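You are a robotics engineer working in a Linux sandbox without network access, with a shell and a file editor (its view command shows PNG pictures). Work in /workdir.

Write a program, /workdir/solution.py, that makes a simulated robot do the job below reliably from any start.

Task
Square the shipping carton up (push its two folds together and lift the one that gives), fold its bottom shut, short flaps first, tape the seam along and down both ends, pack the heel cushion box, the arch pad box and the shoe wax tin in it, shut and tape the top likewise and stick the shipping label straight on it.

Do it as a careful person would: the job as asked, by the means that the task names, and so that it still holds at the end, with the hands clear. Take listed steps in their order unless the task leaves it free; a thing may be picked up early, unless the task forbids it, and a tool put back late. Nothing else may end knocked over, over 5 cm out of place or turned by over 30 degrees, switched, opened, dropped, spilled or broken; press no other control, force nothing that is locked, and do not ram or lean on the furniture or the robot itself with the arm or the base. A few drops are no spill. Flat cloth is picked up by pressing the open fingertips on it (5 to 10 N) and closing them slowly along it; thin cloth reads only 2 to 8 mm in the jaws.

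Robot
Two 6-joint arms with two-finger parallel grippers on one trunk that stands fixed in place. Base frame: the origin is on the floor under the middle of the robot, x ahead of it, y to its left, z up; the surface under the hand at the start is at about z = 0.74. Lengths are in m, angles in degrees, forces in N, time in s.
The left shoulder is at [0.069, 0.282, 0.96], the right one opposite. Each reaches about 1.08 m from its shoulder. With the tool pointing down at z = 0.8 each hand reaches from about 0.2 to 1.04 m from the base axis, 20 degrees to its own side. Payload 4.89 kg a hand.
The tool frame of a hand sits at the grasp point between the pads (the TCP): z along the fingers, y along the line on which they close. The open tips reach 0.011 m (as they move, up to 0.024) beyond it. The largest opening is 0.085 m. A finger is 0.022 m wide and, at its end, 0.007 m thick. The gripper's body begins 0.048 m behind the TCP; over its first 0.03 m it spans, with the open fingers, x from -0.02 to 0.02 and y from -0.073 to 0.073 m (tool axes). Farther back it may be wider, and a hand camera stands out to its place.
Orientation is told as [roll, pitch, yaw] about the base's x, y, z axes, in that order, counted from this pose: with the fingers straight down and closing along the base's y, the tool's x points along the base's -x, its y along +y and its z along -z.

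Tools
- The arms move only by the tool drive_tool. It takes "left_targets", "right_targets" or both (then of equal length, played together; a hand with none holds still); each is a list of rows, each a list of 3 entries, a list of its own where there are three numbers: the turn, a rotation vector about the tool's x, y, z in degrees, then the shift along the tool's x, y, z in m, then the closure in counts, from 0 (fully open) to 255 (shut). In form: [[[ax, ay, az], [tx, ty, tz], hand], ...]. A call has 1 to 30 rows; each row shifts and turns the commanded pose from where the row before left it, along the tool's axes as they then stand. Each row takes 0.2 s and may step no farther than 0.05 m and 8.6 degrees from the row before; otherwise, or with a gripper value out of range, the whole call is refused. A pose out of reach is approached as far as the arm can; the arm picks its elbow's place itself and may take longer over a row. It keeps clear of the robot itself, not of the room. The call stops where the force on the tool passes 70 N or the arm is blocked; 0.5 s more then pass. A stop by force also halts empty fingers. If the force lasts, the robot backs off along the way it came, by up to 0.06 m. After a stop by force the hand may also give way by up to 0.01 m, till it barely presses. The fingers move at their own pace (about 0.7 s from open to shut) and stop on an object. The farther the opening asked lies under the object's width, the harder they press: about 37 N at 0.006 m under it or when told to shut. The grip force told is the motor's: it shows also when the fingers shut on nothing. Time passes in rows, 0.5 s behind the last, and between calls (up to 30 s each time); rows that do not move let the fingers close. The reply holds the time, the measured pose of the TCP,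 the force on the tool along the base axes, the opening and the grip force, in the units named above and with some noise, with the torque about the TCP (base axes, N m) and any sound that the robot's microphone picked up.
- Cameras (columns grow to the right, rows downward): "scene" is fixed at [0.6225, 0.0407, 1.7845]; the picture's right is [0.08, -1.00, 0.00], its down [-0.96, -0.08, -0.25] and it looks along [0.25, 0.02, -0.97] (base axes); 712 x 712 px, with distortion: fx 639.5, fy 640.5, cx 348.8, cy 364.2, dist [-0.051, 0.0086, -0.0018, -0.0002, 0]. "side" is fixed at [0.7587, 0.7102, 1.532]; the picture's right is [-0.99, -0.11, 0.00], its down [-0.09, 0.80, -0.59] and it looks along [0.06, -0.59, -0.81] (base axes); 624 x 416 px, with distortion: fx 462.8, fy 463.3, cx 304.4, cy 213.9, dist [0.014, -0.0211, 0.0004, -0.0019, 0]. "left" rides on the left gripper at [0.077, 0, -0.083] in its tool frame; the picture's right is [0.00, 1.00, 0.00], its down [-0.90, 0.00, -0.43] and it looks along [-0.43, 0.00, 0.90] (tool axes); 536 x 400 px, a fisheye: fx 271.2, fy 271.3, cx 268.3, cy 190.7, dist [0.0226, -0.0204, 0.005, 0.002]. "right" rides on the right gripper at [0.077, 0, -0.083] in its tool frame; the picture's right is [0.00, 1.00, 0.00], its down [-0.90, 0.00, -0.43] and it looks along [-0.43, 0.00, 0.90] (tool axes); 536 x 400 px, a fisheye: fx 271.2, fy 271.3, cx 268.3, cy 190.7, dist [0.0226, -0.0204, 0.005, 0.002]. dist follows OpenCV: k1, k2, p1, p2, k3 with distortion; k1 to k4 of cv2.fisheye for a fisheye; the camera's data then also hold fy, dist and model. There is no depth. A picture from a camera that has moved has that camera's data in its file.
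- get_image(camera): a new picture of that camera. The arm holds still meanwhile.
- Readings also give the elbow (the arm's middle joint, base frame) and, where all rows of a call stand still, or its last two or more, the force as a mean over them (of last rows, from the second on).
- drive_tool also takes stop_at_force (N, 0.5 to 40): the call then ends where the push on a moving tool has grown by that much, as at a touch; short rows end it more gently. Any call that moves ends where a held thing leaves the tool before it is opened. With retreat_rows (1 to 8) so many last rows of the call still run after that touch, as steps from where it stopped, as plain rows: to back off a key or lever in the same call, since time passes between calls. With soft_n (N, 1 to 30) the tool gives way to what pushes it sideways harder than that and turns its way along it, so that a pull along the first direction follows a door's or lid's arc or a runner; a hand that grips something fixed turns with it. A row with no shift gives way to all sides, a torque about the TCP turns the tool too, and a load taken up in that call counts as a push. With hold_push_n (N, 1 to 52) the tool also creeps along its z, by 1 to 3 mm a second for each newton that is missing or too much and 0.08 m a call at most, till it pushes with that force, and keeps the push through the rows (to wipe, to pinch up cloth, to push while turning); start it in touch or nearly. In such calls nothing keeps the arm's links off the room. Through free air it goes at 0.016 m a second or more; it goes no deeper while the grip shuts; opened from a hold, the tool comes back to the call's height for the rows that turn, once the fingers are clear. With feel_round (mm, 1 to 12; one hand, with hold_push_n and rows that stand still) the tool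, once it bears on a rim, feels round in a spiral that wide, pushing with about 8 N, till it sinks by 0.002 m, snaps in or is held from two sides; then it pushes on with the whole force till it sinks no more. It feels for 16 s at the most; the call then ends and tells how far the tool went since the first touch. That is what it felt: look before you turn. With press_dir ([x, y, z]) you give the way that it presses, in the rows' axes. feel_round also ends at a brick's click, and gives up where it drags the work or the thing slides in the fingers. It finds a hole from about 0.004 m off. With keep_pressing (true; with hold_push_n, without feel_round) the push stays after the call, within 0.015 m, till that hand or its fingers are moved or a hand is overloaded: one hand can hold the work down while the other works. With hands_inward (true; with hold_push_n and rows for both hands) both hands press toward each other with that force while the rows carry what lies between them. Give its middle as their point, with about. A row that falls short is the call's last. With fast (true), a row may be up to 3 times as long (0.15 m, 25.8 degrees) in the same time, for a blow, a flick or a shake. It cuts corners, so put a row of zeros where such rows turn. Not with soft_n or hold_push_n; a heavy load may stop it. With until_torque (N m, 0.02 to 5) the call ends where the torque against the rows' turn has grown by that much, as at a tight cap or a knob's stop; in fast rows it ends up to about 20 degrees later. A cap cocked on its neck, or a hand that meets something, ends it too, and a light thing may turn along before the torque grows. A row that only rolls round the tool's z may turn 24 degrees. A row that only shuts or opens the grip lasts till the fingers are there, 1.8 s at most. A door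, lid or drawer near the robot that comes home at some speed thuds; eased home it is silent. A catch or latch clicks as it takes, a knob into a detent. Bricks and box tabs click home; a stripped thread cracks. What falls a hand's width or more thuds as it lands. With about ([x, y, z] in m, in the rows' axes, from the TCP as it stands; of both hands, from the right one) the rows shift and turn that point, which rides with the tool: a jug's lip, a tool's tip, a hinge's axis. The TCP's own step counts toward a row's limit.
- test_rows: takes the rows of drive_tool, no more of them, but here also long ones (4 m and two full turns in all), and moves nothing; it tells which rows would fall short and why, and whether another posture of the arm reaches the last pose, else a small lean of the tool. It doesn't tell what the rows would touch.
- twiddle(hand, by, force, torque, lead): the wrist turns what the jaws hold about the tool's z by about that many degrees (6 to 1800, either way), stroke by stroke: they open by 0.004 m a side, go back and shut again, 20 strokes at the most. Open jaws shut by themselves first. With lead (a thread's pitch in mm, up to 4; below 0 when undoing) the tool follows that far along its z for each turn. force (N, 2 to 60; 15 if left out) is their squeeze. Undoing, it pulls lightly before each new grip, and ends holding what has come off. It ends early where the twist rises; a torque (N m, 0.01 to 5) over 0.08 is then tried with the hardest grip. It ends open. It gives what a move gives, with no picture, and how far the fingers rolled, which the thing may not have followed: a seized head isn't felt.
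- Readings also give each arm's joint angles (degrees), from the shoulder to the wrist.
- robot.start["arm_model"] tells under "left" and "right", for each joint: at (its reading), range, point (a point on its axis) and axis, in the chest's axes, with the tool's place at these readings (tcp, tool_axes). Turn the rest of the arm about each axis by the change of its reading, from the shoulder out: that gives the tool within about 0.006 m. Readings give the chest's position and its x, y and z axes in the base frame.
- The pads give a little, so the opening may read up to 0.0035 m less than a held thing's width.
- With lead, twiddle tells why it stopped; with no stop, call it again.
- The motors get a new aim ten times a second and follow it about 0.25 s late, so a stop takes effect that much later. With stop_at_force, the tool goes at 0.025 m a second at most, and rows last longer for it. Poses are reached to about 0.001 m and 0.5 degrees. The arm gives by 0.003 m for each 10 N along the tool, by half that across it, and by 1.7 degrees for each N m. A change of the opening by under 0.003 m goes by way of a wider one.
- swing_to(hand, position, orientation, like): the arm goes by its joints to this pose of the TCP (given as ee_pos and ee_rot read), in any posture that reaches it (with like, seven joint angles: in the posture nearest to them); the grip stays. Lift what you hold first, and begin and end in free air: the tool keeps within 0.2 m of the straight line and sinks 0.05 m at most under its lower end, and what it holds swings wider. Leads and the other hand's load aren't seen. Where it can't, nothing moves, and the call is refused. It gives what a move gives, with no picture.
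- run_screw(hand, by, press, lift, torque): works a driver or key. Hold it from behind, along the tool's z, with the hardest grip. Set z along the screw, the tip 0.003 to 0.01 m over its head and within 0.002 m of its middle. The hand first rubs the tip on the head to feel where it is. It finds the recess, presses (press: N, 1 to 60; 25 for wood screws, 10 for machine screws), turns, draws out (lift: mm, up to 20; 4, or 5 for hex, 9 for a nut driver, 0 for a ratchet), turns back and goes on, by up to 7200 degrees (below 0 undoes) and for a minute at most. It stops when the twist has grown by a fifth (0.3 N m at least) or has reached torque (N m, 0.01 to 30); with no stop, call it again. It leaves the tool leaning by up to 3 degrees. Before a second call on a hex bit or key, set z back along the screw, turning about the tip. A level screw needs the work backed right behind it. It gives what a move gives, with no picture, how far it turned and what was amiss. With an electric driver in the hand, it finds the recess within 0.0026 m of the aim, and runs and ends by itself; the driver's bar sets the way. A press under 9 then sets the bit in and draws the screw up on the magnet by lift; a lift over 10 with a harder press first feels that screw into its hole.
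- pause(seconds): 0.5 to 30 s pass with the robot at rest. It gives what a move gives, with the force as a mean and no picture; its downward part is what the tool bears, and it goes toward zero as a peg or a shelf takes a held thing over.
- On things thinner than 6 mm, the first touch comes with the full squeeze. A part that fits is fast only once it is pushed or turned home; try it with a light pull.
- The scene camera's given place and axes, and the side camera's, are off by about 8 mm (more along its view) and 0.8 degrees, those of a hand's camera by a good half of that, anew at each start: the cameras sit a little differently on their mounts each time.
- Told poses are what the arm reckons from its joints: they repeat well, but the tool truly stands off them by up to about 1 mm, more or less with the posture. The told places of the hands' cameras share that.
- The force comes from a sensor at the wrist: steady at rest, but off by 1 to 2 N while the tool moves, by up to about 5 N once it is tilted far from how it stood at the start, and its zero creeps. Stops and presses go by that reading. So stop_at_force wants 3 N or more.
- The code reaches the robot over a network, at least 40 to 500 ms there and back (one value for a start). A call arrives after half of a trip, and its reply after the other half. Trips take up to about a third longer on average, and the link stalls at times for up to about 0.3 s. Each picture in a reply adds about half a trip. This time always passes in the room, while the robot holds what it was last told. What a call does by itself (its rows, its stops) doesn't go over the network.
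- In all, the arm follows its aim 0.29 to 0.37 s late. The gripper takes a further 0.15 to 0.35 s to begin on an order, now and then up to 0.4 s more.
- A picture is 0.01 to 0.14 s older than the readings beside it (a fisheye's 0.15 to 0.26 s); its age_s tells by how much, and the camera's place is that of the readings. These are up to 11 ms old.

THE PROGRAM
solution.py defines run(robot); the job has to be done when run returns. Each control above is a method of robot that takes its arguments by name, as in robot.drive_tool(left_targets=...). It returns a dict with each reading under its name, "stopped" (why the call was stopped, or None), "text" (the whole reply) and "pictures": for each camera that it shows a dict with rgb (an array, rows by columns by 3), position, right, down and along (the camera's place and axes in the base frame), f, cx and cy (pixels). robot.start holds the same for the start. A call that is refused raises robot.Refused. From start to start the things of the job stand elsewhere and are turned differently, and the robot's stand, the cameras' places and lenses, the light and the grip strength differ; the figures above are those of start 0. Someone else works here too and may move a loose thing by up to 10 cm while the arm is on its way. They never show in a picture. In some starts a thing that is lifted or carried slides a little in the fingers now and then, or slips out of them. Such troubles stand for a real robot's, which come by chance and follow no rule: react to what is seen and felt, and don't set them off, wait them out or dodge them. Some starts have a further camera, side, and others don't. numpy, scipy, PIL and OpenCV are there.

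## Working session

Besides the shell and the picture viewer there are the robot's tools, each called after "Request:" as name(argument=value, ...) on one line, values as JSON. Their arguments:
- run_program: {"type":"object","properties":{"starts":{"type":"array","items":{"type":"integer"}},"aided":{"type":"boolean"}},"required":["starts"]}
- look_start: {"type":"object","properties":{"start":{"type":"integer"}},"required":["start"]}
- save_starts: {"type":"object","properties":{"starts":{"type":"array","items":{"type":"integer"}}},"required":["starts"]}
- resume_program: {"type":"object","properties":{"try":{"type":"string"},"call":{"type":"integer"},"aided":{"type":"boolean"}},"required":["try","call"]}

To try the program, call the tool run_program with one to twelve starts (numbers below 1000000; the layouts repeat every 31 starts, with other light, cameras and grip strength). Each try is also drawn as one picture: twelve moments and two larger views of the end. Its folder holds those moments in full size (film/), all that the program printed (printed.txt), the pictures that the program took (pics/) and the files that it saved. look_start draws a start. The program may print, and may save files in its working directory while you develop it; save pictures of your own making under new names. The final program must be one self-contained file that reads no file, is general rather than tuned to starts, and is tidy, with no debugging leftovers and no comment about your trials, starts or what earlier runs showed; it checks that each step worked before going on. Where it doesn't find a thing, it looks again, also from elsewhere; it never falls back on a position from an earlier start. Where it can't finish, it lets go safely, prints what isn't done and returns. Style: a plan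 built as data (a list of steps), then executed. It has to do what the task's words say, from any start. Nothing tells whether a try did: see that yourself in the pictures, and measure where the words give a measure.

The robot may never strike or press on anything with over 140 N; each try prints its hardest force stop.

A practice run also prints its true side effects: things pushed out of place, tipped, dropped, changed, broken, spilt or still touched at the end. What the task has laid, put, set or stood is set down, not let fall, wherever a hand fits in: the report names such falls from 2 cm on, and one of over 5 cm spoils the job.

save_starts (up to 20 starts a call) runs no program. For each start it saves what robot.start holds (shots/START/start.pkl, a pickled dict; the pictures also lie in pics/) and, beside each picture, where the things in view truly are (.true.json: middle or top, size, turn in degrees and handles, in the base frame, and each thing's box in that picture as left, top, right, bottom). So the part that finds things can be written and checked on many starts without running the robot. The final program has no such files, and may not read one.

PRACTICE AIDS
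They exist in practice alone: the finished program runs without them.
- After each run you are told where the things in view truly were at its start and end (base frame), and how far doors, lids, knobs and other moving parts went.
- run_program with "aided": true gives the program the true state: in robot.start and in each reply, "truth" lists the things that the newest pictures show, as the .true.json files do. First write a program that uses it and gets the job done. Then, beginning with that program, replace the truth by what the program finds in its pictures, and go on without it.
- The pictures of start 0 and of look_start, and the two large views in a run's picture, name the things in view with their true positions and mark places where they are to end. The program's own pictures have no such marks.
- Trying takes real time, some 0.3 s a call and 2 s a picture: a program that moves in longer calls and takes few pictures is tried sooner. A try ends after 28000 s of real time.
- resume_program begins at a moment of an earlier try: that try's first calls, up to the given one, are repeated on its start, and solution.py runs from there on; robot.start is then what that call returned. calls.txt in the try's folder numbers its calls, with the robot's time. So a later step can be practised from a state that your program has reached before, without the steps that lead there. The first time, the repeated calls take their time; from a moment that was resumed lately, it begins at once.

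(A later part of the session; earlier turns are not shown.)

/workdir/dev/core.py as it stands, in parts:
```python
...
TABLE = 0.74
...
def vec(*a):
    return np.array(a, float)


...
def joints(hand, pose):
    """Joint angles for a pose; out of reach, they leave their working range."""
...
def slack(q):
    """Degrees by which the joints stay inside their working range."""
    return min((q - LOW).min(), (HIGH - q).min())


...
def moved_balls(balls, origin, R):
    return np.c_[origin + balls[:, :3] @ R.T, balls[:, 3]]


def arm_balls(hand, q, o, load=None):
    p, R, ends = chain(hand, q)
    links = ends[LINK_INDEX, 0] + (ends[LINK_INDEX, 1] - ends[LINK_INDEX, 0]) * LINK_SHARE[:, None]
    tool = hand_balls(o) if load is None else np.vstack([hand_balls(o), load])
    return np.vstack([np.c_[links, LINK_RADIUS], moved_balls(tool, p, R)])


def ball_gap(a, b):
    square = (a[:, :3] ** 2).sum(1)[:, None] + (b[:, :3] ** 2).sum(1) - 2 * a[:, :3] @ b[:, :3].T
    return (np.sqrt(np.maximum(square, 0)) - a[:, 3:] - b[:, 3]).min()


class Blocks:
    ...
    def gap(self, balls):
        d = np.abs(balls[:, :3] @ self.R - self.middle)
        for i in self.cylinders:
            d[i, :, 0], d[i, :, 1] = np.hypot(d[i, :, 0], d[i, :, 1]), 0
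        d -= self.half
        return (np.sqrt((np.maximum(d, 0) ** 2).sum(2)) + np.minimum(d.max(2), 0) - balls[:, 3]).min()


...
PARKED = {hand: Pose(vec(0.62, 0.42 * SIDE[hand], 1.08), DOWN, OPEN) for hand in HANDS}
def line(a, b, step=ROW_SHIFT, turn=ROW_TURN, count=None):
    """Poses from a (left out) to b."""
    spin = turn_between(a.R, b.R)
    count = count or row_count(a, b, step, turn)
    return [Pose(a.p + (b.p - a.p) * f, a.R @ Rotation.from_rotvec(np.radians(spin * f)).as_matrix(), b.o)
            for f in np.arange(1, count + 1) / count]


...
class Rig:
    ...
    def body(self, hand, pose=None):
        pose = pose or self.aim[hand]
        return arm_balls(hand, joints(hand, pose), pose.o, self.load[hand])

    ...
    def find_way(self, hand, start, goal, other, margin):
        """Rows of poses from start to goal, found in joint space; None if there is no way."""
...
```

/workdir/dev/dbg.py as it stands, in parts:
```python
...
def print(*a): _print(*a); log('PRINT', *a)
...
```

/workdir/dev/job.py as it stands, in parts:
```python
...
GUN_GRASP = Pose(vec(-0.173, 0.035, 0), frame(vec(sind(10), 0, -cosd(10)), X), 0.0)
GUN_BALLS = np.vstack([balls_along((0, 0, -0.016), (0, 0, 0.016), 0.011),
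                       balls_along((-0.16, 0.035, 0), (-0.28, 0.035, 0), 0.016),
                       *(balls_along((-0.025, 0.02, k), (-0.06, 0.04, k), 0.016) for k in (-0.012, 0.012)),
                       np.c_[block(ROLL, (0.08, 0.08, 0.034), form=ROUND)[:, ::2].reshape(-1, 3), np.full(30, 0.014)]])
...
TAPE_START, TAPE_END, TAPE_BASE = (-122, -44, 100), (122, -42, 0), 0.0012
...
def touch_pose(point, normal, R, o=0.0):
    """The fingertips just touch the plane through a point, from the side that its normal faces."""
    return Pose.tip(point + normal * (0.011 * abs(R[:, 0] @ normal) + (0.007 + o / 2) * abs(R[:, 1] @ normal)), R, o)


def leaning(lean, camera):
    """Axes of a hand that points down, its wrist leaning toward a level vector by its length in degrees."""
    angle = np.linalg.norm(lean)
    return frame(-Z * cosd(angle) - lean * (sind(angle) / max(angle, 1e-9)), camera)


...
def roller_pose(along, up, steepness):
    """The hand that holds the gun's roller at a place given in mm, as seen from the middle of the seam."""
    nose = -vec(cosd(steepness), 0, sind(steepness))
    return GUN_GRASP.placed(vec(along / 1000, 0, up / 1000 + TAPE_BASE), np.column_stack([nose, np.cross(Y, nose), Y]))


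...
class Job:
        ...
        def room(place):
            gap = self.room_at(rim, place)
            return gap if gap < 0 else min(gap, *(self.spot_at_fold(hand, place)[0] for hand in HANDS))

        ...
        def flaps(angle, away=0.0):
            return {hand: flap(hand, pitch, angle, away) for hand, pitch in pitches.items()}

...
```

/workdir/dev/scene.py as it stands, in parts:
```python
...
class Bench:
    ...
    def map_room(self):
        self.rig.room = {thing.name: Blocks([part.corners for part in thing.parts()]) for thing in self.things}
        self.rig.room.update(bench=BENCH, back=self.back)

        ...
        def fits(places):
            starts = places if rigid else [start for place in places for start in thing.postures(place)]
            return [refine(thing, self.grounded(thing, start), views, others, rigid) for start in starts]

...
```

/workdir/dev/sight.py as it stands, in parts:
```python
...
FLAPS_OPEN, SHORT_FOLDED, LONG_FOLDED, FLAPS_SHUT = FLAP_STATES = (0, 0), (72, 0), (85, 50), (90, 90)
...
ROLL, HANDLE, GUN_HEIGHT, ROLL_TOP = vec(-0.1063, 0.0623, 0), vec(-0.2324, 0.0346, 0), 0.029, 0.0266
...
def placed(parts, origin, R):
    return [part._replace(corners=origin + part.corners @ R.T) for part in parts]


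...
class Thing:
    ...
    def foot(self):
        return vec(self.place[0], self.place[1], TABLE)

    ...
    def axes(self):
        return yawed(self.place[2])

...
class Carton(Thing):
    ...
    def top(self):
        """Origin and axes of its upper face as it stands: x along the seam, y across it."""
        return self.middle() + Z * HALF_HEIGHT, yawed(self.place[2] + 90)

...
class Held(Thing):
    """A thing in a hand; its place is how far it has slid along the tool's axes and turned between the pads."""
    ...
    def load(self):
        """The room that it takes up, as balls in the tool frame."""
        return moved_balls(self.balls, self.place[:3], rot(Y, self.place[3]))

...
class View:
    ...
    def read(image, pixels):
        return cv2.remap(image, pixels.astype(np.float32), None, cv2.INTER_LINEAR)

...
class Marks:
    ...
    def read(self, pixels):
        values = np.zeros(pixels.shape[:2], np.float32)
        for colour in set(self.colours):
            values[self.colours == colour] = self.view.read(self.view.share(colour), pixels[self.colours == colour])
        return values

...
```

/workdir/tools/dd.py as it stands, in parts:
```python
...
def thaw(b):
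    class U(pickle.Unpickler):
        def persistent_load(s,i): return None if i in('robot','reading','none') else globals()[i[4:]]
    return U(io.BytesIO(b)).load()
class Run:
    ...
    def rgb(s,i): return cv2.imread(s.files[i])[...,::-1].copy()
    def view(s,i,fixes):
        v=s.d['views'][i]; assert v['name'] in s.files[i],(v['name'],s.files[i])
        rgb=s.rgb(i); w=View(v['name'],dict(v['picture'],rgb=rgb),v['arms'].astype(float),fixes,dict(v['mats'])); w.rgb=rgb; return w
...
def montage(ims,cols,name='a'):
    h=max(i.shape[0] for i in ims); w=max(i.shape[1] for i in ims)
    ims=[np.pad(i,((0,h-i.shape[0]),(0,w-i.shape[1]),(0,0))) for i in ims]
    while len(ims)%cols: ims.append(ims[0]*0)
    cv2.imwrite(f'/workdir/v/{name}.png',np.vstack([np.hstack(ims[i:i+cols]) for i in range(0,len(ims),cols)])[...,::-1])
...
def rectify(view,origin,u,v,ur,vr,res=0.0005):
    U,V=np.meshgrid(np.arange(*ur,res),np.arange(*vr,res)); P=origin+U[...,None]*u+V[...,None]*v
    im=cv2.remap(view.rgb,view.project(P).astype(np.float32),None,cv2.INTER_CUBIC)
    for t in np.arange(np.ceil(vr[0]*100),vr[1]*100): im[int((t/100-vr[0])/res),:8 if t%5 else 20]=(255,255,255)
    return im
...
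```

```bash
cd /workdir; cat > /tmp/route.py <<'E'
exec(open('/workdir/tools/dd.py').read())
def state(name,step):
    R=Run(name); st=[(c,b) for c,(n,b) in R.d['states'].items() if n==step]
    return thaw(st[0][1])
def routes(name,step,verbose=False):
    job=state(name,step); rig,bench,carton=job.rig,job.bench,job.carton
    rig.reading={'left_opening':0.065,'right_opening':0.022}
    gun=bench.gun; grasp=GUN_GRASP+Z*GUN_HEIGHT
    held=Held(gun,grasp,GUN_BALLS+(0,0,GUN_HEIGHT,0)); rig.load['right']=held.load(); bench.things.remove(gun)
    pose=grasp.placed(gun.foot(),gun.axes()); rig.aim['right']=pose+vec(-0.01,0,0.07)
    rig.aim['left']=touch_pose(vec(0.06,0,-0.009),Z,leaning(X*20,X),0.065).placed(*carton.top())
    carton.flaps[:]=FLAPS_SHUT; bench.map_room()
    goal=roller_pose(*(TAPE_START-X*25)).placed(*carton.top())
    out=[]
    for a,b,other in ((rig.aim['right'],goal,rig.body('left')),(roller_pose(*(TAPE_END+vec(30,0,55))).placed(*carton.top()),pose+vec(-0.01,0,0.11),rig.body('left',PARKED['left']))):
        t=time.time(); way=rig.find_way('right',a,b,other,0.025)
        if way is None: out.append('none'); continue
        low=[(moved_balls(rig.load['right'],p.p,p.R)[:,2].min()-TABLE)*1000 for p in way]
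        com=[(p.p+p.R@(GUN_GRASP.R.T@(vec(-0.12,0.045,0)-GUN_GRASP.p))) for p in way]
        out.append('rows %d maxlow %.0f com z max %.0f mean %.0f xmax %.0f t%.1f'%(len(way),max(low),(max(c[2] for c in com)-TABLE)*1000,(np.mean([c[2] for c in com])-TABLE)*1000,max(c[0] for c in com)*1000,time.time()-t))
        if verbose:
            print('q0',joints('right',a),'q1',joints('right',b))
            for p,l,c in zip(way,low,com): print((p.p*1000).round(),p.R[:,2].round(2)*100,round(l),(c*1000).round())
    print(name,step,' | '.join(out))
if __name__=='__main__':
    routes('056_start229',19,True)
    for n in sorted(os.listdir('/workdir/runs')):
        if n.startswith('056'):
            for s in (8,19): routes(n,s)
E
python3 /tmp/route.py
```

```text
q0 [-13.5  62.   39.5  99.1  80.3  76.3] q1 [ -2.8  59.2  73.3 206.2  37.4  -3. ]
[ 902. -451.  879.] [  0.  17. -98.] 122 [ 892. -398.  879.]
[ 872. -451.  916.] [  0.  17. -98.] 159 [ 862. -398.  916.]
[ 839. -450.  949.] [  0.  17. -98.] 192 [ 829. -397.  949.]
[ 827. -449.  959.] [  0.  17. -98.] 202 [ 817. -396.  959.]
[ 846. -435.  969.] [  8.  19. -98.] 206 [ 832. -383.  968.]
[ 865. -419.  980.] [ 16.  22. -96.] 211 [ 846. -369.  979.]
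[ 882. -404.  993.] [ 23.  24. -94.] 217 [ 859. -355.  990.]
[ 898. -387. 1008.] [ 30.  27. -92.] 225 [ 871. -341. 1002.]
[ 912. -371. 1023.] [ 36.  30. -88.] 233 [ 881. -327. 1015.]
[ 924. -353. 1040.] [ 43.  33. -84.] 241 [ 891. -313. 1028.]
[ 934. -336. 1058.] [ 48.  36. -80.] 251 [ 899. -298. 1042.]
[ 942. -317. 1077.] [ 53.  40. -75.] 262 [ 905. -284. 1057.]
[ 948. -299. 1097.] [ 57.  43. -70.] 274 [ 911. -269. 1072.]
[ 952. -280. 1117.] [ 61.  47. -64.] 287 [ 915. -254. 1087.]
[ 953. -262. 1137.] [ 64.  51. -58.] 300 [ 918. -239. 1102.]
[ 952. -243. 1157.] [ 66.  54. -52.] 315 [ 919. -224. 1118.]
[ 949. -227. 1174.] [ 67.  58. -47.] 327 [ 920. -212. 1131.]
[ 945. -212. 1190.] [ 67.  61. -42.] 336 [ 919. -199. 1144.]
[ 939. -196. 1206.] [ 67.  64. -37.] 340 [ 917. -187. 1158.]
[ 931. -181. 1222.] [ 67.  67. -32.] 345 [ 914. -174. 1171.]
[ 923. -166. 1237.] [ 66.  70. -27.] 350 [ 911. -162. 1184.]
[ 912. -151. 1251.] [ 64.  73. -23.] 355 [ 906. -149. 1197.]
[ 900. -137. 1264.] [ 63.  76. -18.] 361 [ 900. -137. 1210.]
[ 907. -135. 1221.] [ 62.  76. -17.] 316 [ 908. -135. 1167.]
[ 913. -135. 1174.] [ 62.  76. -17.] 270 [ 914. -135. 1120.]
[ 916. -135. 1128.] [ 62.  76. -17.] 223 [ 916. -135. 1074.]
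[ 915. -135. 1082.] [ 62.  76. -17.] 177 [ 915. -135. 1028.]
[ 911. -135. 1036.] [ 62.  76. -17.] 132 [ 911. -135.  982.]
[ 904. -134.  992.] [ 62.  76. -17.] 88 [ 904. -135.  938.]
[ 898. -134.  967.] [ 62.  76. -17.] 63 [ 898. -135.  913.]
q0 [ 35.6  47.2 105.1 234.   82.3 -36.5] q1 [-13.5  60.6  36.3  94.6  80.3  76.3]
[ 575.  154. 1011.] [ 72.  68. -14.] 109 [604. 129. 973.]
[ 578.  156. 1055.] [ 72.  68. -14.] 154 [ 607.  130. 1018.]
[ 577.  155. 1101.] [ 72.  68. -14.] 199 [ 606.  130. 1063.]
[ 573.  152. 1146.] [ 72.  68. -14.] 244 [ 602.  127. 1108.]
[ 570.  150. 1166.] [ 72.  68. -14.] 265 [ 599.  124. 1129.]
[ 606.  135. 1154.] [ 74.  64. -21.] 245 [ 628.  110. 1113.]
[ 640.  118. 1142.] [ 75.  60. -28.] 228 [ 656.   93. 1098.]
[ 672.   99. 1130.] [ 75.  56. -35.] 214 [ 681.   74. 1083.]
[ 703.   76. 1118.] [ 75.  52. -41.] 203 [ 704.   53. 1069.]
[ 731.   52. 1106.] [ 74.  47. -48.] 195 [ 725.   31. 1057.]
[ 754.   29. 1096.] [ 73.  44. -53.] 189 [ 742.   10. 1046.]
[ 775.    4. 1086.] [ 71.  40. -58.] 186 [ 757.  -11. 1037.]
[ 793.  -22. 1076.] [ 69.  36. -63.] 185 [ 770.  -34. 1029.]
[ 810.  -49. 1066.] [ 66.  33. -67.] 185 [ 781.  -56. 1021.]
[ 825.  -77. 1057.] [ 63.  29. -72.] 187 [ 792.  -80. 1015.]
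[ 837. -105. 1049.] [ 60.  26. -76.] 190 [ 801. -103. 1009.]
[ 847. -135. 1041.] [ 56.  23. -80.] 194 [ 808. -127. 1004.]
[ 855. -165. 1033.] [ 51.  21. -83.] 199 [ 814. -152. 1000.]
[ 861. -195. 1026.] [ 47.  19. -86.] 204 [ 820. -176.  997.]
[ 865. -225. 1020.] [ 42.  17. -89.] 207 [ 824. -201.  995.]
[ 866. -255. 1015.] [ 37.  15. -92.] 208 [ 826. -226.  993.]
[ 866. -285. 1010.] [ 32.  14. -94.] 211 [ 828. -251.  993.]
[ 864. -314. 1006.] [ 26.  14. -95.] 215 [ 829. -275.  992.]
[ 859. -343. 1003.] [ 21.  14. -97.] 219 [ 828. -300.  993.]
[ 853. -372. 1001.] [ 15.  14. -98.] 224 [ 827. -325.  994.]
[ 846. -400.  999.] [ 10.  15. -98.] 230 [ 825. -350.  995.]
[ 836. -427.  999.] [  5.  16. -99.] 236 [ 821. -375.  997.]
[ 827. -449.  999.] [  0.  17. -98.] 242 [ 817. -396.  999.]
[ 862. -451.  966.] [  0.  17. -98.] 209 [ 852. -398.  966.]
[ 891. -451.  932.] [  0.  17. -98.] 175 [ 881. -398.  932.]
[ 917. -450.  896.] [  0.  17. -98.] 139 [ 907. -397.  896.]
[ 927. -449.  879.] [  0.  17. -98.] 122 [ 917. -396.  879.]
056_start229 19 rows 30 maxlow 361 com z max 470 mean 313 xmax 920 t0.2 | rows 32 maxlow 265 com z max 389 mean 275 xmax 917 t0.2
056_start189 8 rows 29 maxlow 351 com z max 461 mean 322 xmax 902 t0.2 | rows 31 maxlow 373 com z max 497 mean 352 xmax 884 t0.2
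056_start189 19 rows 31 maxlow 363 com z max 473 mean 318 xmax 913 t0.2 | rows 32 maxlow 285 com z max 409 mean 277 xmax 885 t0.2
056_start223 8 rows 29 maxlow 351 com z max 461 mean 322 xmax 905 t0.2 | rows 31 maxlow 373 com z max 497 mean 356 xmax 883 t0.2
056_start223 19 rows 31 maxlow 363 com z max 473 mean 318 xmax 912 t0.2 | rows 31 maxlow 285 com z max 409 mean 282 xmax 884 t0.2
056_start226 8 rows 29 maxlow 351 com z max 461 mean 322 xmax 900 t0.2 | rows 32 maxlow 373 com z max 497 mean 350 xmax 881 t0.2
056_start226 19 rows 31 maxlow 363 com z max 473 mean 317 xmax 913 t0.2 | rows 31 maxlow 285 com z max 409 mean 276 xmax 884 t0.2
056_start229 8 rows 28 maxlow 351 com z max 461 mean 317 xmax 917 t0.2 | rows 33 maxlow 353 com z max 477 mean 321 xmax 916 t0.2
056_start229 19 rows 30 maxlow 361 com z max 470 mean 313 xmax 920 t0.1 | rows 32 maxlow 265 com z max 389 mean 275 xmax 917 t0.2
056_start232 8 rows 29 maxlow 351 com z max 461 mean 322 xmax 894 t0.2 | rows 33 maxlow 453 com z max 577 mean 359 xmax 883 t0.2
056_start232 19 rows 31 maxlow 363 com z max 473 mean 317 xmax 910 t0.2 | rows 32 maxlow 365 com z max 489 mean 286 xmax 884 t0.2
056_start235 8 rows 29 maxlow 351 com z max 461 mean 318 xmax 895 t0.2 | rows 35 maxlow 373 com z max 497 mean 334 xmax 891 t0.2
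056_start235 19 rows 31 maxlow 363 com z max 473 mean 315 xmax 908 t0.2 | rows 30 maxlow 265 com z max 389 mean 250 xmax 893 t0.1
056_start238 8 rows 28 maxlow 351 com z max 461 mean 317 xmax 903 t0.2 | rows 32 maxlow 353 com z max 477 mean 321 xmax 886 t0.2
056_start238 19 rows 31 maxlow 363 com z max 473 mean 316 xmax 912 t0.2 | rows 32 maxlow 265 com z max 389 mean 276 xmax 887 t0.2
056_start241 8 rows 29 maxlow 351 com z max 461 mean 318 xmax 897 t0.2 | rows 35 maxlow 373 com z max 497 mean 334 xmax 890 t0.2
056_start241 19 rows 31 maxlow 363 com z max 473 mean 316 xmax 911 t0.2 | rows 32 maxlow 342 com z max 359 mean 275 xmax 891 t0.2
056_start244 8 rows 28 maxlow 351 com z max 461 mean 318 xmax 920 t0.2 | rows 32 maxlow 373 com z max 497 mean 336 xmax 944 t0.2
056_start244 19 rows 29 maxlow 263 com z max 373 mean 272 xmax 925 t0.1 | rows 33 maxlow 265 com z max 389 mean 277 xmax 945 t0.2
056_start247 8 rows 29 maxlow 350 com z max 459 mean 318 xmax 898 t0.2 | rows 33 maxlow 373 com z max 497 mean 349 xmax 888 t0.2
056_start247 19 rows 25 maxlow 143 com z max 247 mean 178 xmax 901 t0.2 | rows 33 maxlow 285 com z max 409 mean 275 xmax 888 t0.2
056_start250 8 rows 29 maxlow 351 com z max 461 mean 321 xmax 905 t0.2 | rows 32 maxlow 353 com z max 477 mean 321 xmax 883 t0.2
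056_start250 19 rows 31 maxlow 363 com z max 473 mean 316 xmax 913 t0.2 | rows 32 maxlow 265 com z max 389 mean 275 xmax 884 t0.2
056_start253 8 rows 29 maxlow 351 com z max 461 mean 322 xmax 899 t0.2 | rows 32 maxlow 353 com z max 477 mean 322 xmax 884 t0.2
056_start253 19 rows 31 maxlow 363 com z max 473 mean 317 xmax 911 t0.2 | rows 32 maxlow 365 com z max 489 mean 286 xmax 884 t0.2
```

```bash
cd /workdir; cat > /tmp/route2.py <<'E'
exec(open('/tmp/route.py').read().split("if __name__")[0])
def setup(name,step):
    job=state(name,step); rig,bench,carton=job.rig,job.bench,job.carton
    rig.reading={'left_opening':0.065,'right_opening':0.022}
    gun=bench.gun; grasp=GUN_GRASP+Z*GUN_HEIGHT
    held=Held(gun,grasp,GUN_BALLS+(0,0,GUN_HEIGHT,0)); rig.load['right']=held.load(); bench.things.remove(gun)
    pose=grasp.placed(gun.foot(),gun.axes()); rig.aim['right']=pose+vec(-0.01,0,0.07)
    rig.aim['left']=touch_pose(vec(0.06,0,-0.009),Z,leaning(X*20,X),0.065).placed(*carton.top())
    carton.flaps[:]=FLAPS_SHUT; bench.map_room()
    return job,pose,roller_pose(*(TAPE_START-X*25)).placed(*carton.top())
if __name__=='__main__':
  for name,step in (('056_start229',19),('056_start232',8)):
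    job,pose,goal=setup(name,step); rig=job.rig; other=rig.body('left')
    print(name,job.bench.feeder.place*1000,job.bench.gun.place,job.carton.place)
    def rep(poses):
        G={}
        for k,p in enumerate(poses):
            q=p if not isinstance(p,Pose) else joints('right',p)
            b=arm_balls('right',q,0.022,rig.load['right'])
            for n,v in [('left',ball_gap(b,other)),('slack',slack(q)*0.002)]+[(n,bl.gap(b)) for n,bl in rig.room.items()]:
                if v<G.get(n,(1,))[0]: G[n]=(v,k)
        return ' '.join('%s %.0f@%d'%(n,v*1000,k) for n,(v,k) in G.items() if v<0.04)
    print('goal',rep([goal]),'| start',rep([rig.aim['right']]))
    for up in (0,0.04,0.1,0.2):
        for ups in (0,0.04,0.1):
            a,b=rig.aim['right']+Z*ups,goal+Z*up
            qa,qb=joints('right',a),joints('right',b)
            print(ups,up,'joint:',rep([qa+(qb-qa)*f for f in np.linspace(0,1,21)]),'|| line:',rep([a]+line(a,b,count=20)))
E
python3 /tmp/route2.py
```

```text
056_start229 [ 727.3 -385.2  993.7   75. ] [ 1.  -0.3 89.9] [  0.7   0.   49.2  89.9  90.   90.  270. ]
goal carton 22@0 label feeder 36@0 | start 
0 0 joint: carton 22@20 label feeder 36@20 back -54@10 || line: carton 13@16 label feeder 25@7
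0.04 0 joint: carton 22@20 label feeder 36@20 back -59@10 || line: carton 13@16 label feeder 36@20
0.1 0 joint: slack 32@0 carton 22@20 label feeder 36@20 back -68@10 || line: slack 32@0 carton 13@16 label feeder 36@20
0 0.04 joint: carton 23@20 back -53@10 || line: carton 13@16 label feeder 33@5
0.04 0.04 joint: carton 23@20 back -56@10 || line: carton 15@17
0.1 0.04 joint: slack 32@0 carton 23@20 back -65@10 || line: slack 32@0 carton 18@18
0 0.1 joint: back -50@10 || line: label feeder 37@4
0.04 0.1 joint: back -53@10 || line: 
0.1 0.1 joint: slack 32@0 back -58@10 || line: slack 32@0
0 0.2 joint: back -48@10 || line: 
0.04 0.2 joint: back -46@9 || line: 
0.1 0.2 joint: slack 32@0 back -44@8 || line: slack 32@0
056_start232 [ 708.3 -239.4  -53.2   74.8] [ 0.9 -0.2 90. ] [ 0.7  0.1 49.1 87.7 90.  90.  90. ]
goal carton 22@0 | start label feeder 31@0
0 0 joint: carton 22@20 label feeder 31@0 back -36@11 || line: carton -0@14 label feeder 24@3
0.04 0 joint: carton 22@20 back -38@11 || line: carton -0@14
0.1 0 joint: carton 22@20 back -43@11 || line: carton -0@14
0 0.04 joint: carton 22@20 label feeder 31@0 back -35@11 || line: carton -0@14 label feeder 27@2
0.04 0.04 joint: carton 22@20 back -36@11 || line: carton -0@14
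0.1 0.04 joint: carton 22@20 back -40@10 || line: carton 4@15
0 0.1 joint: label feeder 31@0 back -34@11 || line: carton 10@12 label feeder 29@1
0.04 0.1 joint: back -34@10 || line: carton 21@12
0.1 0.1 joint: back -32@9 || line: carton 37@14
0 0.2 joint: label feeder 31@0 back -30@9 || line: label feeder 31@0
0.04 0.2 joint: back -22@8 || line: 
0.1 0.2 joint: back -12@7 || line: 
```

```bash
cd /workdir; python3 - <<'E'
exec(open('tools/dd.py').read())
R=Run('056_start229')
fx=R.fits[-1]['fixes']
ims=[]
for j in (129,135,137):
    v=R.view(j,fx); ims.append(rectify(v,vec(0.98,-0.33,TABLE+0.058),-Y,-X,(-0.2,0.2),(-0.2,0.2),0.0008))
montage(ims,3)
E
ls runs/052_start183 runs/052_start183/film; cat dev/tumble.py
```

```text
runs/052_start183:
calls.txt
dump.pkl
film
film.png
log.txt
pics
printed.txt
solution.py

runs/052_start183/film:
00_290s.png
01_310s.png
02_324s.png
03_338s.png
04_361s.png
05_384s.png
06_402s.png
07_416s.png
08_433s.png
09_442s.png
10_461s.png
11_480s.png

def _migrate(job):
    b = job.bench
    for t in b.goods.values():
        if len(t.place) == 4: t.place = np.r_[t.place, 0]
    for t in (b.gun, b.feeder, b.board, b.carton, *b.goods.values()): t.dropped = getattr(t, 'dropped', False)
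def tumble(job, name, axis, angle, spot, height):
    _migrate(job)
    rig, bench = job.rig, job.bench; article = bench.goods[name]
    if article.dropped: return
    grasp = Pose(Z * 0.028, leaning(-Y * 3, Y), 0.0); corners = all_corners(article.shape_in_hand())
    grasps = sorted((grasp.placed(Z * article.place[3], yawed(t)) for t in article.grip_turns()), key=lambda o: np.linalg.norm(turn_between(article.axes() @ o.R, DOWN)))
    job.take('left', article, grasps, article.size[1], np.c_[corners, np.full(len(corners), 0.002)])
    options = [Pose(vec(*spot, TABLE + height), yawed(y) @ DOWN @ rot(axis, angle * s), 0.0) for y in range(0, 360, 15) for s in (1, -1)]
    pose = rig.choose(options, lambda p: [{'left': p.opened(OPEN)}, {'left': p + Z * 0.12}], (), 0.02)
    rig.travel({'left': pose + Z * 0.12}); rig.move({'left': pose}, stop_at_force=6); rig.grip(left=OPEN)
    rig.move({'left': rig.aim['left'].back(0.06) + Z * 0.01}, {'left': rig.aim['left'].back(0.06) + Z * 0.12}, may_stop=True); rig.grip(left=0.0)
    raise Failure('tumbled for practice')
PLAN[14:14] = [_watched(14, Step('tumble', tumble, ('heel cushion box', X, 72, (0.70, 0.40), 0.06)))]
PLAN[17:17] = [_watched(17, Step('tumble', tumble, ('shoe wax tin', Y, 82, (0.72, 0.36), 0.045)))]
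STEPS = len(PLAN); LAST_STEP = 19
```

View /workdir/v/a.png

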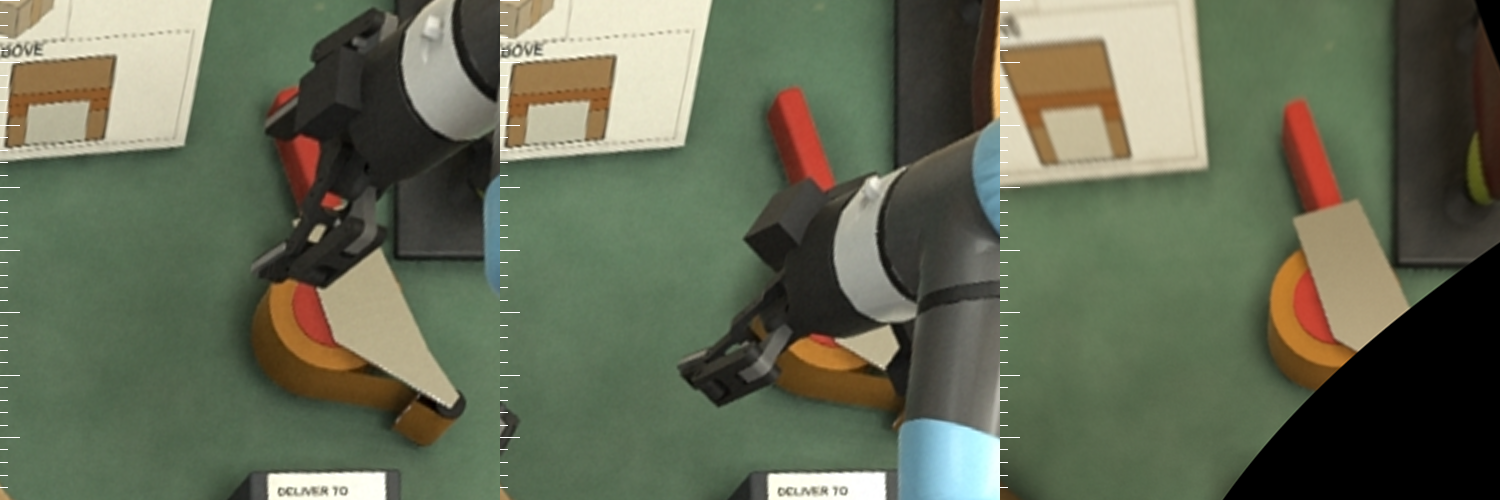

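View /workdir/runs/056_start229/film/11_988s.png

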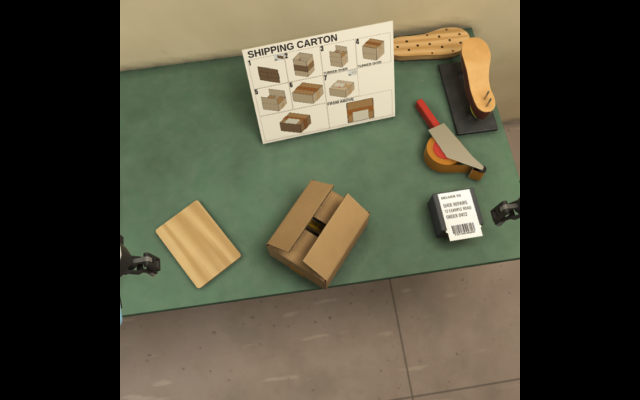

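```bash
cd /workdir; cp -r dev bak/dev_056; cat tools/res.py; cat /tmp/ed1.py | head -12; cat tools/mk.sh; sed -n 60,200p tools/dry2.py; cat tools/pshow.sh; cat tools/brief.sh; grep -n "== step" runs/052_start183/log.txt; tail -30 runs/052_start183/log.txt | cut -c1-170
```

```text
# res.py run_dir call [last_step]: builds solution.py that resumes from the step that began after that call
import sys,pickle,io,zlib,base64,subprocess
class U(pickle.Unpickler):
    def persistent_load(s,i): return type('C',(),{'__new__':lambda c,*a:object.__new__(c)})
d=U(open('/workdir/runs/%s/dump.pkl'%sys.argv[1],'rb')).load(); n=int(sys.argv[2]); number,blob=d['states'][n]
open('/tmp/resume.py','w').write('RESUME=%r\n'%base64.b64encode(zlib.compress(pickle.dumps((n,number,blob)))).decode()+('LAST_STEP=%s\n'%sys.argv[3] if len(sys.argv)>3 else ''))
subprocess.run(['/workdir/tools/mk.sh','dev/dbg.py','/tmp/resume.py']); print('step',number)
import re
def sub(path, pairs):
    s=open(path).read()
    for a,b in pairs:
        assert s.count(a)==1,(path,s.count(a),a)
        s=s.replace(a,b)
    open(path,'w').write(s)
#!/bin/bash
# mk.sh [extra files]: builds solution.py
cd /workdir; cat dev/core.py dev/sight.py dev/scene.py dev/job.py "$@" > solution.py; python3 -m py_compile solution.py && echo built $(wc -l < solution.py) lines
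        N=lambda s: np.clip(RNG.normal(0,s),-2*s,2*s); t=self.rig.robot.title; p=thing.place
        if t.startswith('make room'): p[:3]+=N(.004),N(.002),N(.7)
        elif t.startswith('push'): p[:3]+=N(.002),N(.002),N(.5); thing.place=thing.sheared(17+N(1.5))
        elif t.startswith('set the'): p[:3]+=N(.002),N(.003),N(1); thing.place=thing.sheared(81+N(2))
        elif t.startswith(('stand','turn its','lay the')): p[:3]+=N(.003),N(.003),N(1.5); p[3]=88+N(1) if thing.bottom_shut else 85+N(2)
        else: p[:3]+=N(.001),N(.001),N(.5)
    return True
Bench.shoot=shoot; Bench.locate=noisy_locate
def is_packed(self,a):
    self.map_room(); self.rig.travel(self.viewpoints(self.carton.foot(), ['left'], self.side, away=0.05, up=0.38)); return True
Bench.is_packed=is_packed
Job.see_hold=lambda self,h: self.bench.shoot(h)
refine=lambda *a,**k: Fit(0,0,0,0)
Rig.bear_down=Bench.calibrate=lambda *a: None
_take=Job.take
def take(self,hand,thing,grasp,width,*a): self.rig.robot.width=(hand,width); _take(self,hand,thing,grasp,width,*a)
Job.take=take
_sd=Job.set_down
def sd(self,*a): _sd(self,*a); self.rig.robot.width=None
Job.set_down=sd
_choose=Rig.choose
def choose(self,options,stations,ignore=(),enough=0.02):
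    o=_choose(self,options,stations,ignore,enough); l=self.leeway(stations(o),ignore)
    if (VERB or l<min(enough-0.004,0.008)) and not isinstance(o,Pose) and not(isinstance(o,tuple) and isinstance(o[1],Pose)): print('      choose',self.robot.title,o,'%.3f'%l)
    return o
Rig.choose=choose
if __name__=='__main__':
  for s in map(int,sys.argv[1:]):
    st=pickle.load(open(f'/workdir/shots/{s}/start.pkl','rb')); F=Fake(st); F.job=job=Job(F); t0=time.process_time(); print('== start',s); F.title='survey'
    job.rig.travel({h: camera_pose(vec(0.55, 0.03 + 0.3 * SIDE[h], 1.2), vec(0.82, 0.03 + 0.28 * SIDE[h], TABLE)) for h in HANDS})
    if not true_places(job.bench,TR[s]): continue
    if SEED:
        RNG=np.random.default_rng(SEED*100+s); job.rig.random=np.random.default_rng(SEED)
        for th in job.bench.things: th.place[:3]+=RNG.normal(0,1,3)*(.0015,.0015,.5)
        job.bench.map_room()
    print('   flat',job.carton.place[:3],'->',job.sliding_way()[-1:],'work',job.work_place())
    for step in PLAN[1:]:
        F.title=step.title; t1=F.t; c1=time.process_time()
        try: step.action(job,*step.arguments)
        except Failure as e:
            import traceback; print('   FAIL',step.title,e,[(f.name,f.lineno) for f in traceback.extract_tb(e.__traceback__)][1:]); break
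        if VERB: print('   %-40s sim %.0f cpu %.1f'%(step.title,F.t-t1,time.process_time()-c1))
    print('   calls',F.n,'pics',F.pics,'sim',round(F.t),'cpu',round(time.process_time()-t0,1))
#!/bin/bash
cat "$@" | grep -vE "tape gun': -?0.00[0-3]?[0-9]?\}|\{'l-carton': -?0.00?[0-9]?[0-9]?\}|\{'r-label feeder': 0.00" | awk '/== start/{h=$3;next} /^   flat/{f=$0;next} /^   calls/{next} {if(h!=""){print "== " h f; h=""} print}' | sed 's/np.float64//g' | cut -c1-190
#!/bin/bash
# brief.sh RUN: the unusual lines of each log
for d in /workdir/runs/$1*; do echo "### $(basename $d)"; grep -a "FAILURE\|SYNC\|BAD\|NOTFOUND\|PRINT\|held thing\|Traceback\|Error\|^   tape\|passed\|blocked\|thud\|reach" $d/log.txt | cut -c1-${W:-200}; done
1:== step 8 tape the bottom after call 146 rss 95
14:== step 8 tape the bottom after call 164 rss 158
PRINT Trouble while trying to tape the bottom: the tape gun is not to be seen.
211 400.2 recover:1882/tr/fi[1] |l 724 156 1050 F-1.7 -0.9 0.0 o85.3 |r 770 -54 1049 F-0.2 0.7 0.3 o84.8
   NOTFOUND#13 tape gun 909.2 189.7 95.1 | sh 0.00 fm 0 n 123 fits 7 cpu 1.5
216 405.3 recover:1882/tr/fi[1] |l 724 156 1050 F-1.6 -0.9 0.1 o85.3 |r 770 -54 1049 F-0.2 0.7 -0.1 o84.8
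   NOTFOUND#14 tape gun 909.2 189.7 95.1 | sh 0.00 fm 0 n 123 fits 7 cpu 1.6
   NOTFOUND#15 tape gun 909.2 189.7 95.1 | sh 0.49 fm 3 n 142 fits 3 cpu 3.4
221 414.5 recover:1882/tr/fi[6] |l 807 226 1049 F-1.1 -0.7 0.3 o85.3 |r 848 -83 1050 F-0.1 -0.2 0.3 o85.3
   NOTFOUND#16 tape gun 909.2 189.7 95.1 | sh 0.00 fm 0 n 133 fits 7 cpu 1.6
   NOTFOUND#17 tape gun 909.2 189.7 95.1 | sh 0.41 fm 4 n 76 fits 3 cpu 3.5
PRINT Trouble while trying to tape the bottom: the tape gun is not to be seen.
227 425.1 recover:1882/tr/fi[6] |l 724 156 1050 F-1.3 -0.7 0.2 o85.3 |r 771 -54 1050 F0.4 0.9 0.1 o84.8
   NOTFOUND#18 tape gun 909.2 189.7 95.1 | sh 0.00 fm 0 n 123 fits 7 cpu 1.6
232 431.1 recover:1882/tr/fi[6] |l 808 226 1049 F-0.6 -0.9 0.1 o85.3 |r 848 -83 1049 F-0.3 0.0 0.9 o84.8
   NOTFOUND#19 tape gun 909.2 189.7 95.1 | sh 0.00 fm 0 n 133 fits 7 cpu 1.5
   NOTFOUND#20 tape gun 909.2 189.7 95.1 | sh 0.40 fm 4 n 77 fits 3 cpu 3.1
237 441.1 recover:1882/tr/fi[11] |l 703 63 1049 F-1.4 -0.8 0.2 o85.3 |r 847 -83 1050 F-0.3 -0.1 0.4 o84.8
   NOTFOUND#21 tape gun 909.2 189.7 95.1 | sh 0.00 fm 0 n 153 fits 7 cpu 1.5
   NOTFOUND#22 tape gun 909.2 189.7 95.1 | sh 0.38 fm 5 n 77 fits 3 cpu 3.4
PRINT Trouble while trying to tape the bottom: the tape gun is not to be seen.
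243 452.4 recover:1882/tr/fi[11] |l 808 226 1050 F-0.7 -0.9 0.5 o85.3 |r 848 -83 1049 F-0.2 -0.2 0.6 o84.8
   NOTFOUND#23 tape gun 909.2 189.7 95.1 | sh 0.00 fm 0 n 134 fits 7 cpu 1.4
248 459.4 recover:1882/tr/fi[11] |l 703 63 1050 F-1.2 -0.9 0.0 o85.3 |r 847 -83 1050 F-0.3 0.3 0.7 o84.8
   NOTFOUND#24 tape gun 909.2 189.7 95.1 | sh 0.00 fm 0 n 153 fits 7 cpu 1.5
   NOTFOUND#25 tape gun 909.2 189.7 95.1 | sh 0.40 fm 5 n 77 fits 3 cpu 3.3
253 468.4 recover:1882/tr/fi[6] |l 724 156 1050 F-1.5 -1.8 0.0 o85.3 |r 770 -55 1049 F-0.3 0.6 0.1 o84.8
   NOTFOUND#26 tape gun 909.2 189.7 95.1 | sh 0.00 fm 0 n 123 fits 7 cpu 1.5
   NOTFOUND#27 tape gun 909.2 189.7 95.1 | sh 0.51 fm 4 n 138 fits 3 cpu 3.3
PRINT Trouble while trying to tape the bottom: the tape gun is not to be seen.
259 479.5 withdraw:1853/tr[10] |l 620 420 1081 F-0.6 -0.4 -0.3 o85.3 |r 620 -420 1081 F-0.1 0.4 -0.4 o84.8
PRINT Not done: tape the bottom.
```

```bash
cd /workdir; sed -n 1,45p runs/052_start183/log.txt | cut -c1-190; python3 - <<'E'
exec(open('tools/dd.py').read())
R=Run('052_start183')
fx=R.fits[-1]['fixes']
idx=[j for j,v in enumerate(R.d['views']) if v['call']>=193]
print([(j,R.d['views'][j]['name']) for j in idx][:12])
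montage([cv2.resize(R.rgb(idx[0])[60:460,100:636],(536,400))]+[R.rgb(j) for j in (idx[1],idx[2],idx[4],idx[5],idx[7])],3)
E
```

```text
== step 8 tape the bottom after call 146 rss 95
147 294.4 draw_gun_out:1635/tr/ap[12] |r 931 -272 886 F-0.2 0.0 -0.2 o44.8
151 300.4 draw_gun_out:1636[2] |r 932 -273 816 F-0.4 -0.4 1.3 o44.8 STOP in row 2 (right hand): the force on the tool changed
152 301.7 draw_gun_out:1637[2] |r 932 -273 816 F-1.7 -0.6 6.7 o45.2
153 304.5 draw_gun_out:1638[7] |r 884 -272 816 F3.6 0.8 6.4 o45.2
154 305.7 draw_gun_out:1639[2] |r 882 -273 892 F-0.2 0.1 0.0 o45.2
155 308.5 draw_gun_out:1640/tr/fi[9] |r 848 -404 1049 F-0.1 0.4 -0.2 o85.3
   loc#1 tape gun 931.9 -154.4 99.8 | sh 0.92 fm 37 n 145 fits 4 cpu 0.6
FAILURE the tape gun did not slide along [('tape', 1680), ('take_gun', 1644), ('draw_gun_out', 1641), ('require', 2074), ('require', 26)]
PRINT Trouble while trying to tape the bottom: the tape gun did not slide along.
160 315.8 recover:1882/tr/fi[11] |l 668 302 1150 F-0.7 -0.9 0.6 o84.8 |r 710 -5 1150 F0.2 -0.1 0.5 o85.3
   SYNC right 1.5 1.6 0.1 -0.2 -0.0 0.1
   loc#2 carton 722.0 152.1 48.4 89.1 91.6 52.5 90.0 | sh 0.82 fm 162 n 621 fits 4 cpu 0.9
== step 8 tape the bottom after call 164 rss 158
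165 322.8 draw_gun_out:1635/tr/ap[12] |r 888 -271 887 F-0.2 0.1 0.2 o44.8
   SYNC right -0.3 -1.4 0.5 -0.0 -0.1 -0.1
169 328.8 draw_gun_out:1636[2] |r 890 -270 816 F-0.1 0.1 1.0 o44.8 STOP in row 2 (right hand): the force on the tool changed
170 330.1 draw_gun_out:1637[2] |r 890 -270 816 F-1.6 0.0 7.1 o45.2
171 331.4 draw_gun_out:1638[2] |r 878 -271 816 F3.7 -1.0 7.4 o45.6
172 332.7 draw_gun_out:1639[2] |r 876 -270 892 F0.1 -0.2 -0.9 o45.2
173 336.5 draw_gun_out:1640/tr/fi[13] |l 757 -193 1049 F-0.9 -0.5 -0.1 o84.8 |r 881 -431 1050 F0.3 0.1 0.5 o85.3
   loc#4 tape gun 919.7 -153.5 100.4 | sh 0.92 fm 34 n 194 fits 1 cpu 0.1
178 345.1 take:1553/tr/ap[24] |r 920 -353 847 F-0.2 -0.5 0.8 o54.7 T0.04 -0.05 -0.02 g0
   loc#5 tape gun 922.9 -157.2 99.7 | sh 0.90 fm 22 n 102 fits 1 cpu 0.1
182 351.5 take:1555[3] |r 917 -335 768 F-0.1 -0.7 0.5 o55.2 T0.09 -0.06 -0.02 g0
183 353.3 take:1557/gr[1] |r 917 -335 769 F-0.3 -0.4 2.0 o22.0 T0.04 -0.09 0.05 g26
184 354.9 take:1567[4] |r 908 -335 838 F0.2 -0.2 -4.7 o22.0 T-0.18 -0.12 -0.01 g25
   HELD#6 tape gun 1.4 0.5 0.2 -0.9 share 1.00 firm 6 seen 21
187 359.5 tape:1681/tr/ap[10] |l 675 194 1057 F-1.1 -1.4 0.6 o85.3
   loc#7 carton 722.3 152.5 48.7 89.1 91.6 52.5 90.0 | sh 0.91 fm 141 n 449 fits 1 cpu 0.1
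191 364.1 tape:1683[9] |l 673 195 952 F0.2 -3.0 15.2 o68.0
192 370.1 tape:1687/tr[27] |r 890 14 1178 F1.4 2.2 0.5 o0.0 T0.00 0.11 -0.09 g19 STOP in row 26 (right hand): the held thing left the tool heard: thud
FAILURE a move was stopped in row 26 (right hand): the held thing left the tool [('tape', 1687), ('travel', 384), ('play', 312), ('require', 2074), ('require', 26)]
PRINT Trouble while trying to tape the bottom: a move was stopped in row 26 (right hand): the held thing left the tool.
194 372.9 free_hands:1868[4] |l 663 205 1008 F-1.1 -0.8 -0.3 o65.2
195 376.4 recover:1882/tr/fi[11] |l 703 62 1047 F-1.8 -0.8 -0.1 o85.3 |r 848 -83 1050 F0.2 0.0 0.4 o84.8
   SYNC left -0.1 -0.1 -2.6 0.1 0.1 -0.0
   NOTFOUND#8 tape gun 909.2 189.7 95.1 | sh 0.00 fm 0 n 152 fits 7 cpu 1.4
200 382.3 recover:1882/tr/fi[6] |l 724 156 1050 F-1.4 -1.5 0.0 o85.3 |r 770 -54 1049 F0.0 0.7 0.2 o84.8
   NOTFOUND#9 tape gun 909.2 189.7 95.1 | sh 0.00 fm 0 n 123 fits 7 cpu 1.6
   NOTFOUND#10 tape gun 909.2 189.7 95.1 | sh 0.47 fm 4 n 142 fits 3 cpu 3.5
205 390.6 recover:1882/tr/fi[1] |l 724 156 1050 F-1.7 -1.2 0.1 o85.3 |r 770 -54 1049 F0.3 0.7 0.2 o84.8
   NOTFOUND#11 tape gun 909.2 189.7 95.1 | sh 0.00 fm 0 n 123 fits 7 cpu 1.6
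   NOTFOUND#12 tape gun 909.2 189.7 95.1 | sh 0.50 fm 3 n 141 fits 3 cpu 3.5
PRINT Trouble while trying to tape the bottom: the tape gun is not to be seen.
[(17, 'scene'), (18, 'left'), (19, 'right'), (20, 'scene'), (21, 'left'), (22, 'right'), (23, 'scene'), (24, 'left'), (25, 'right'), (26, 'scene'), (27, 'left'), (28, 'right')]
```

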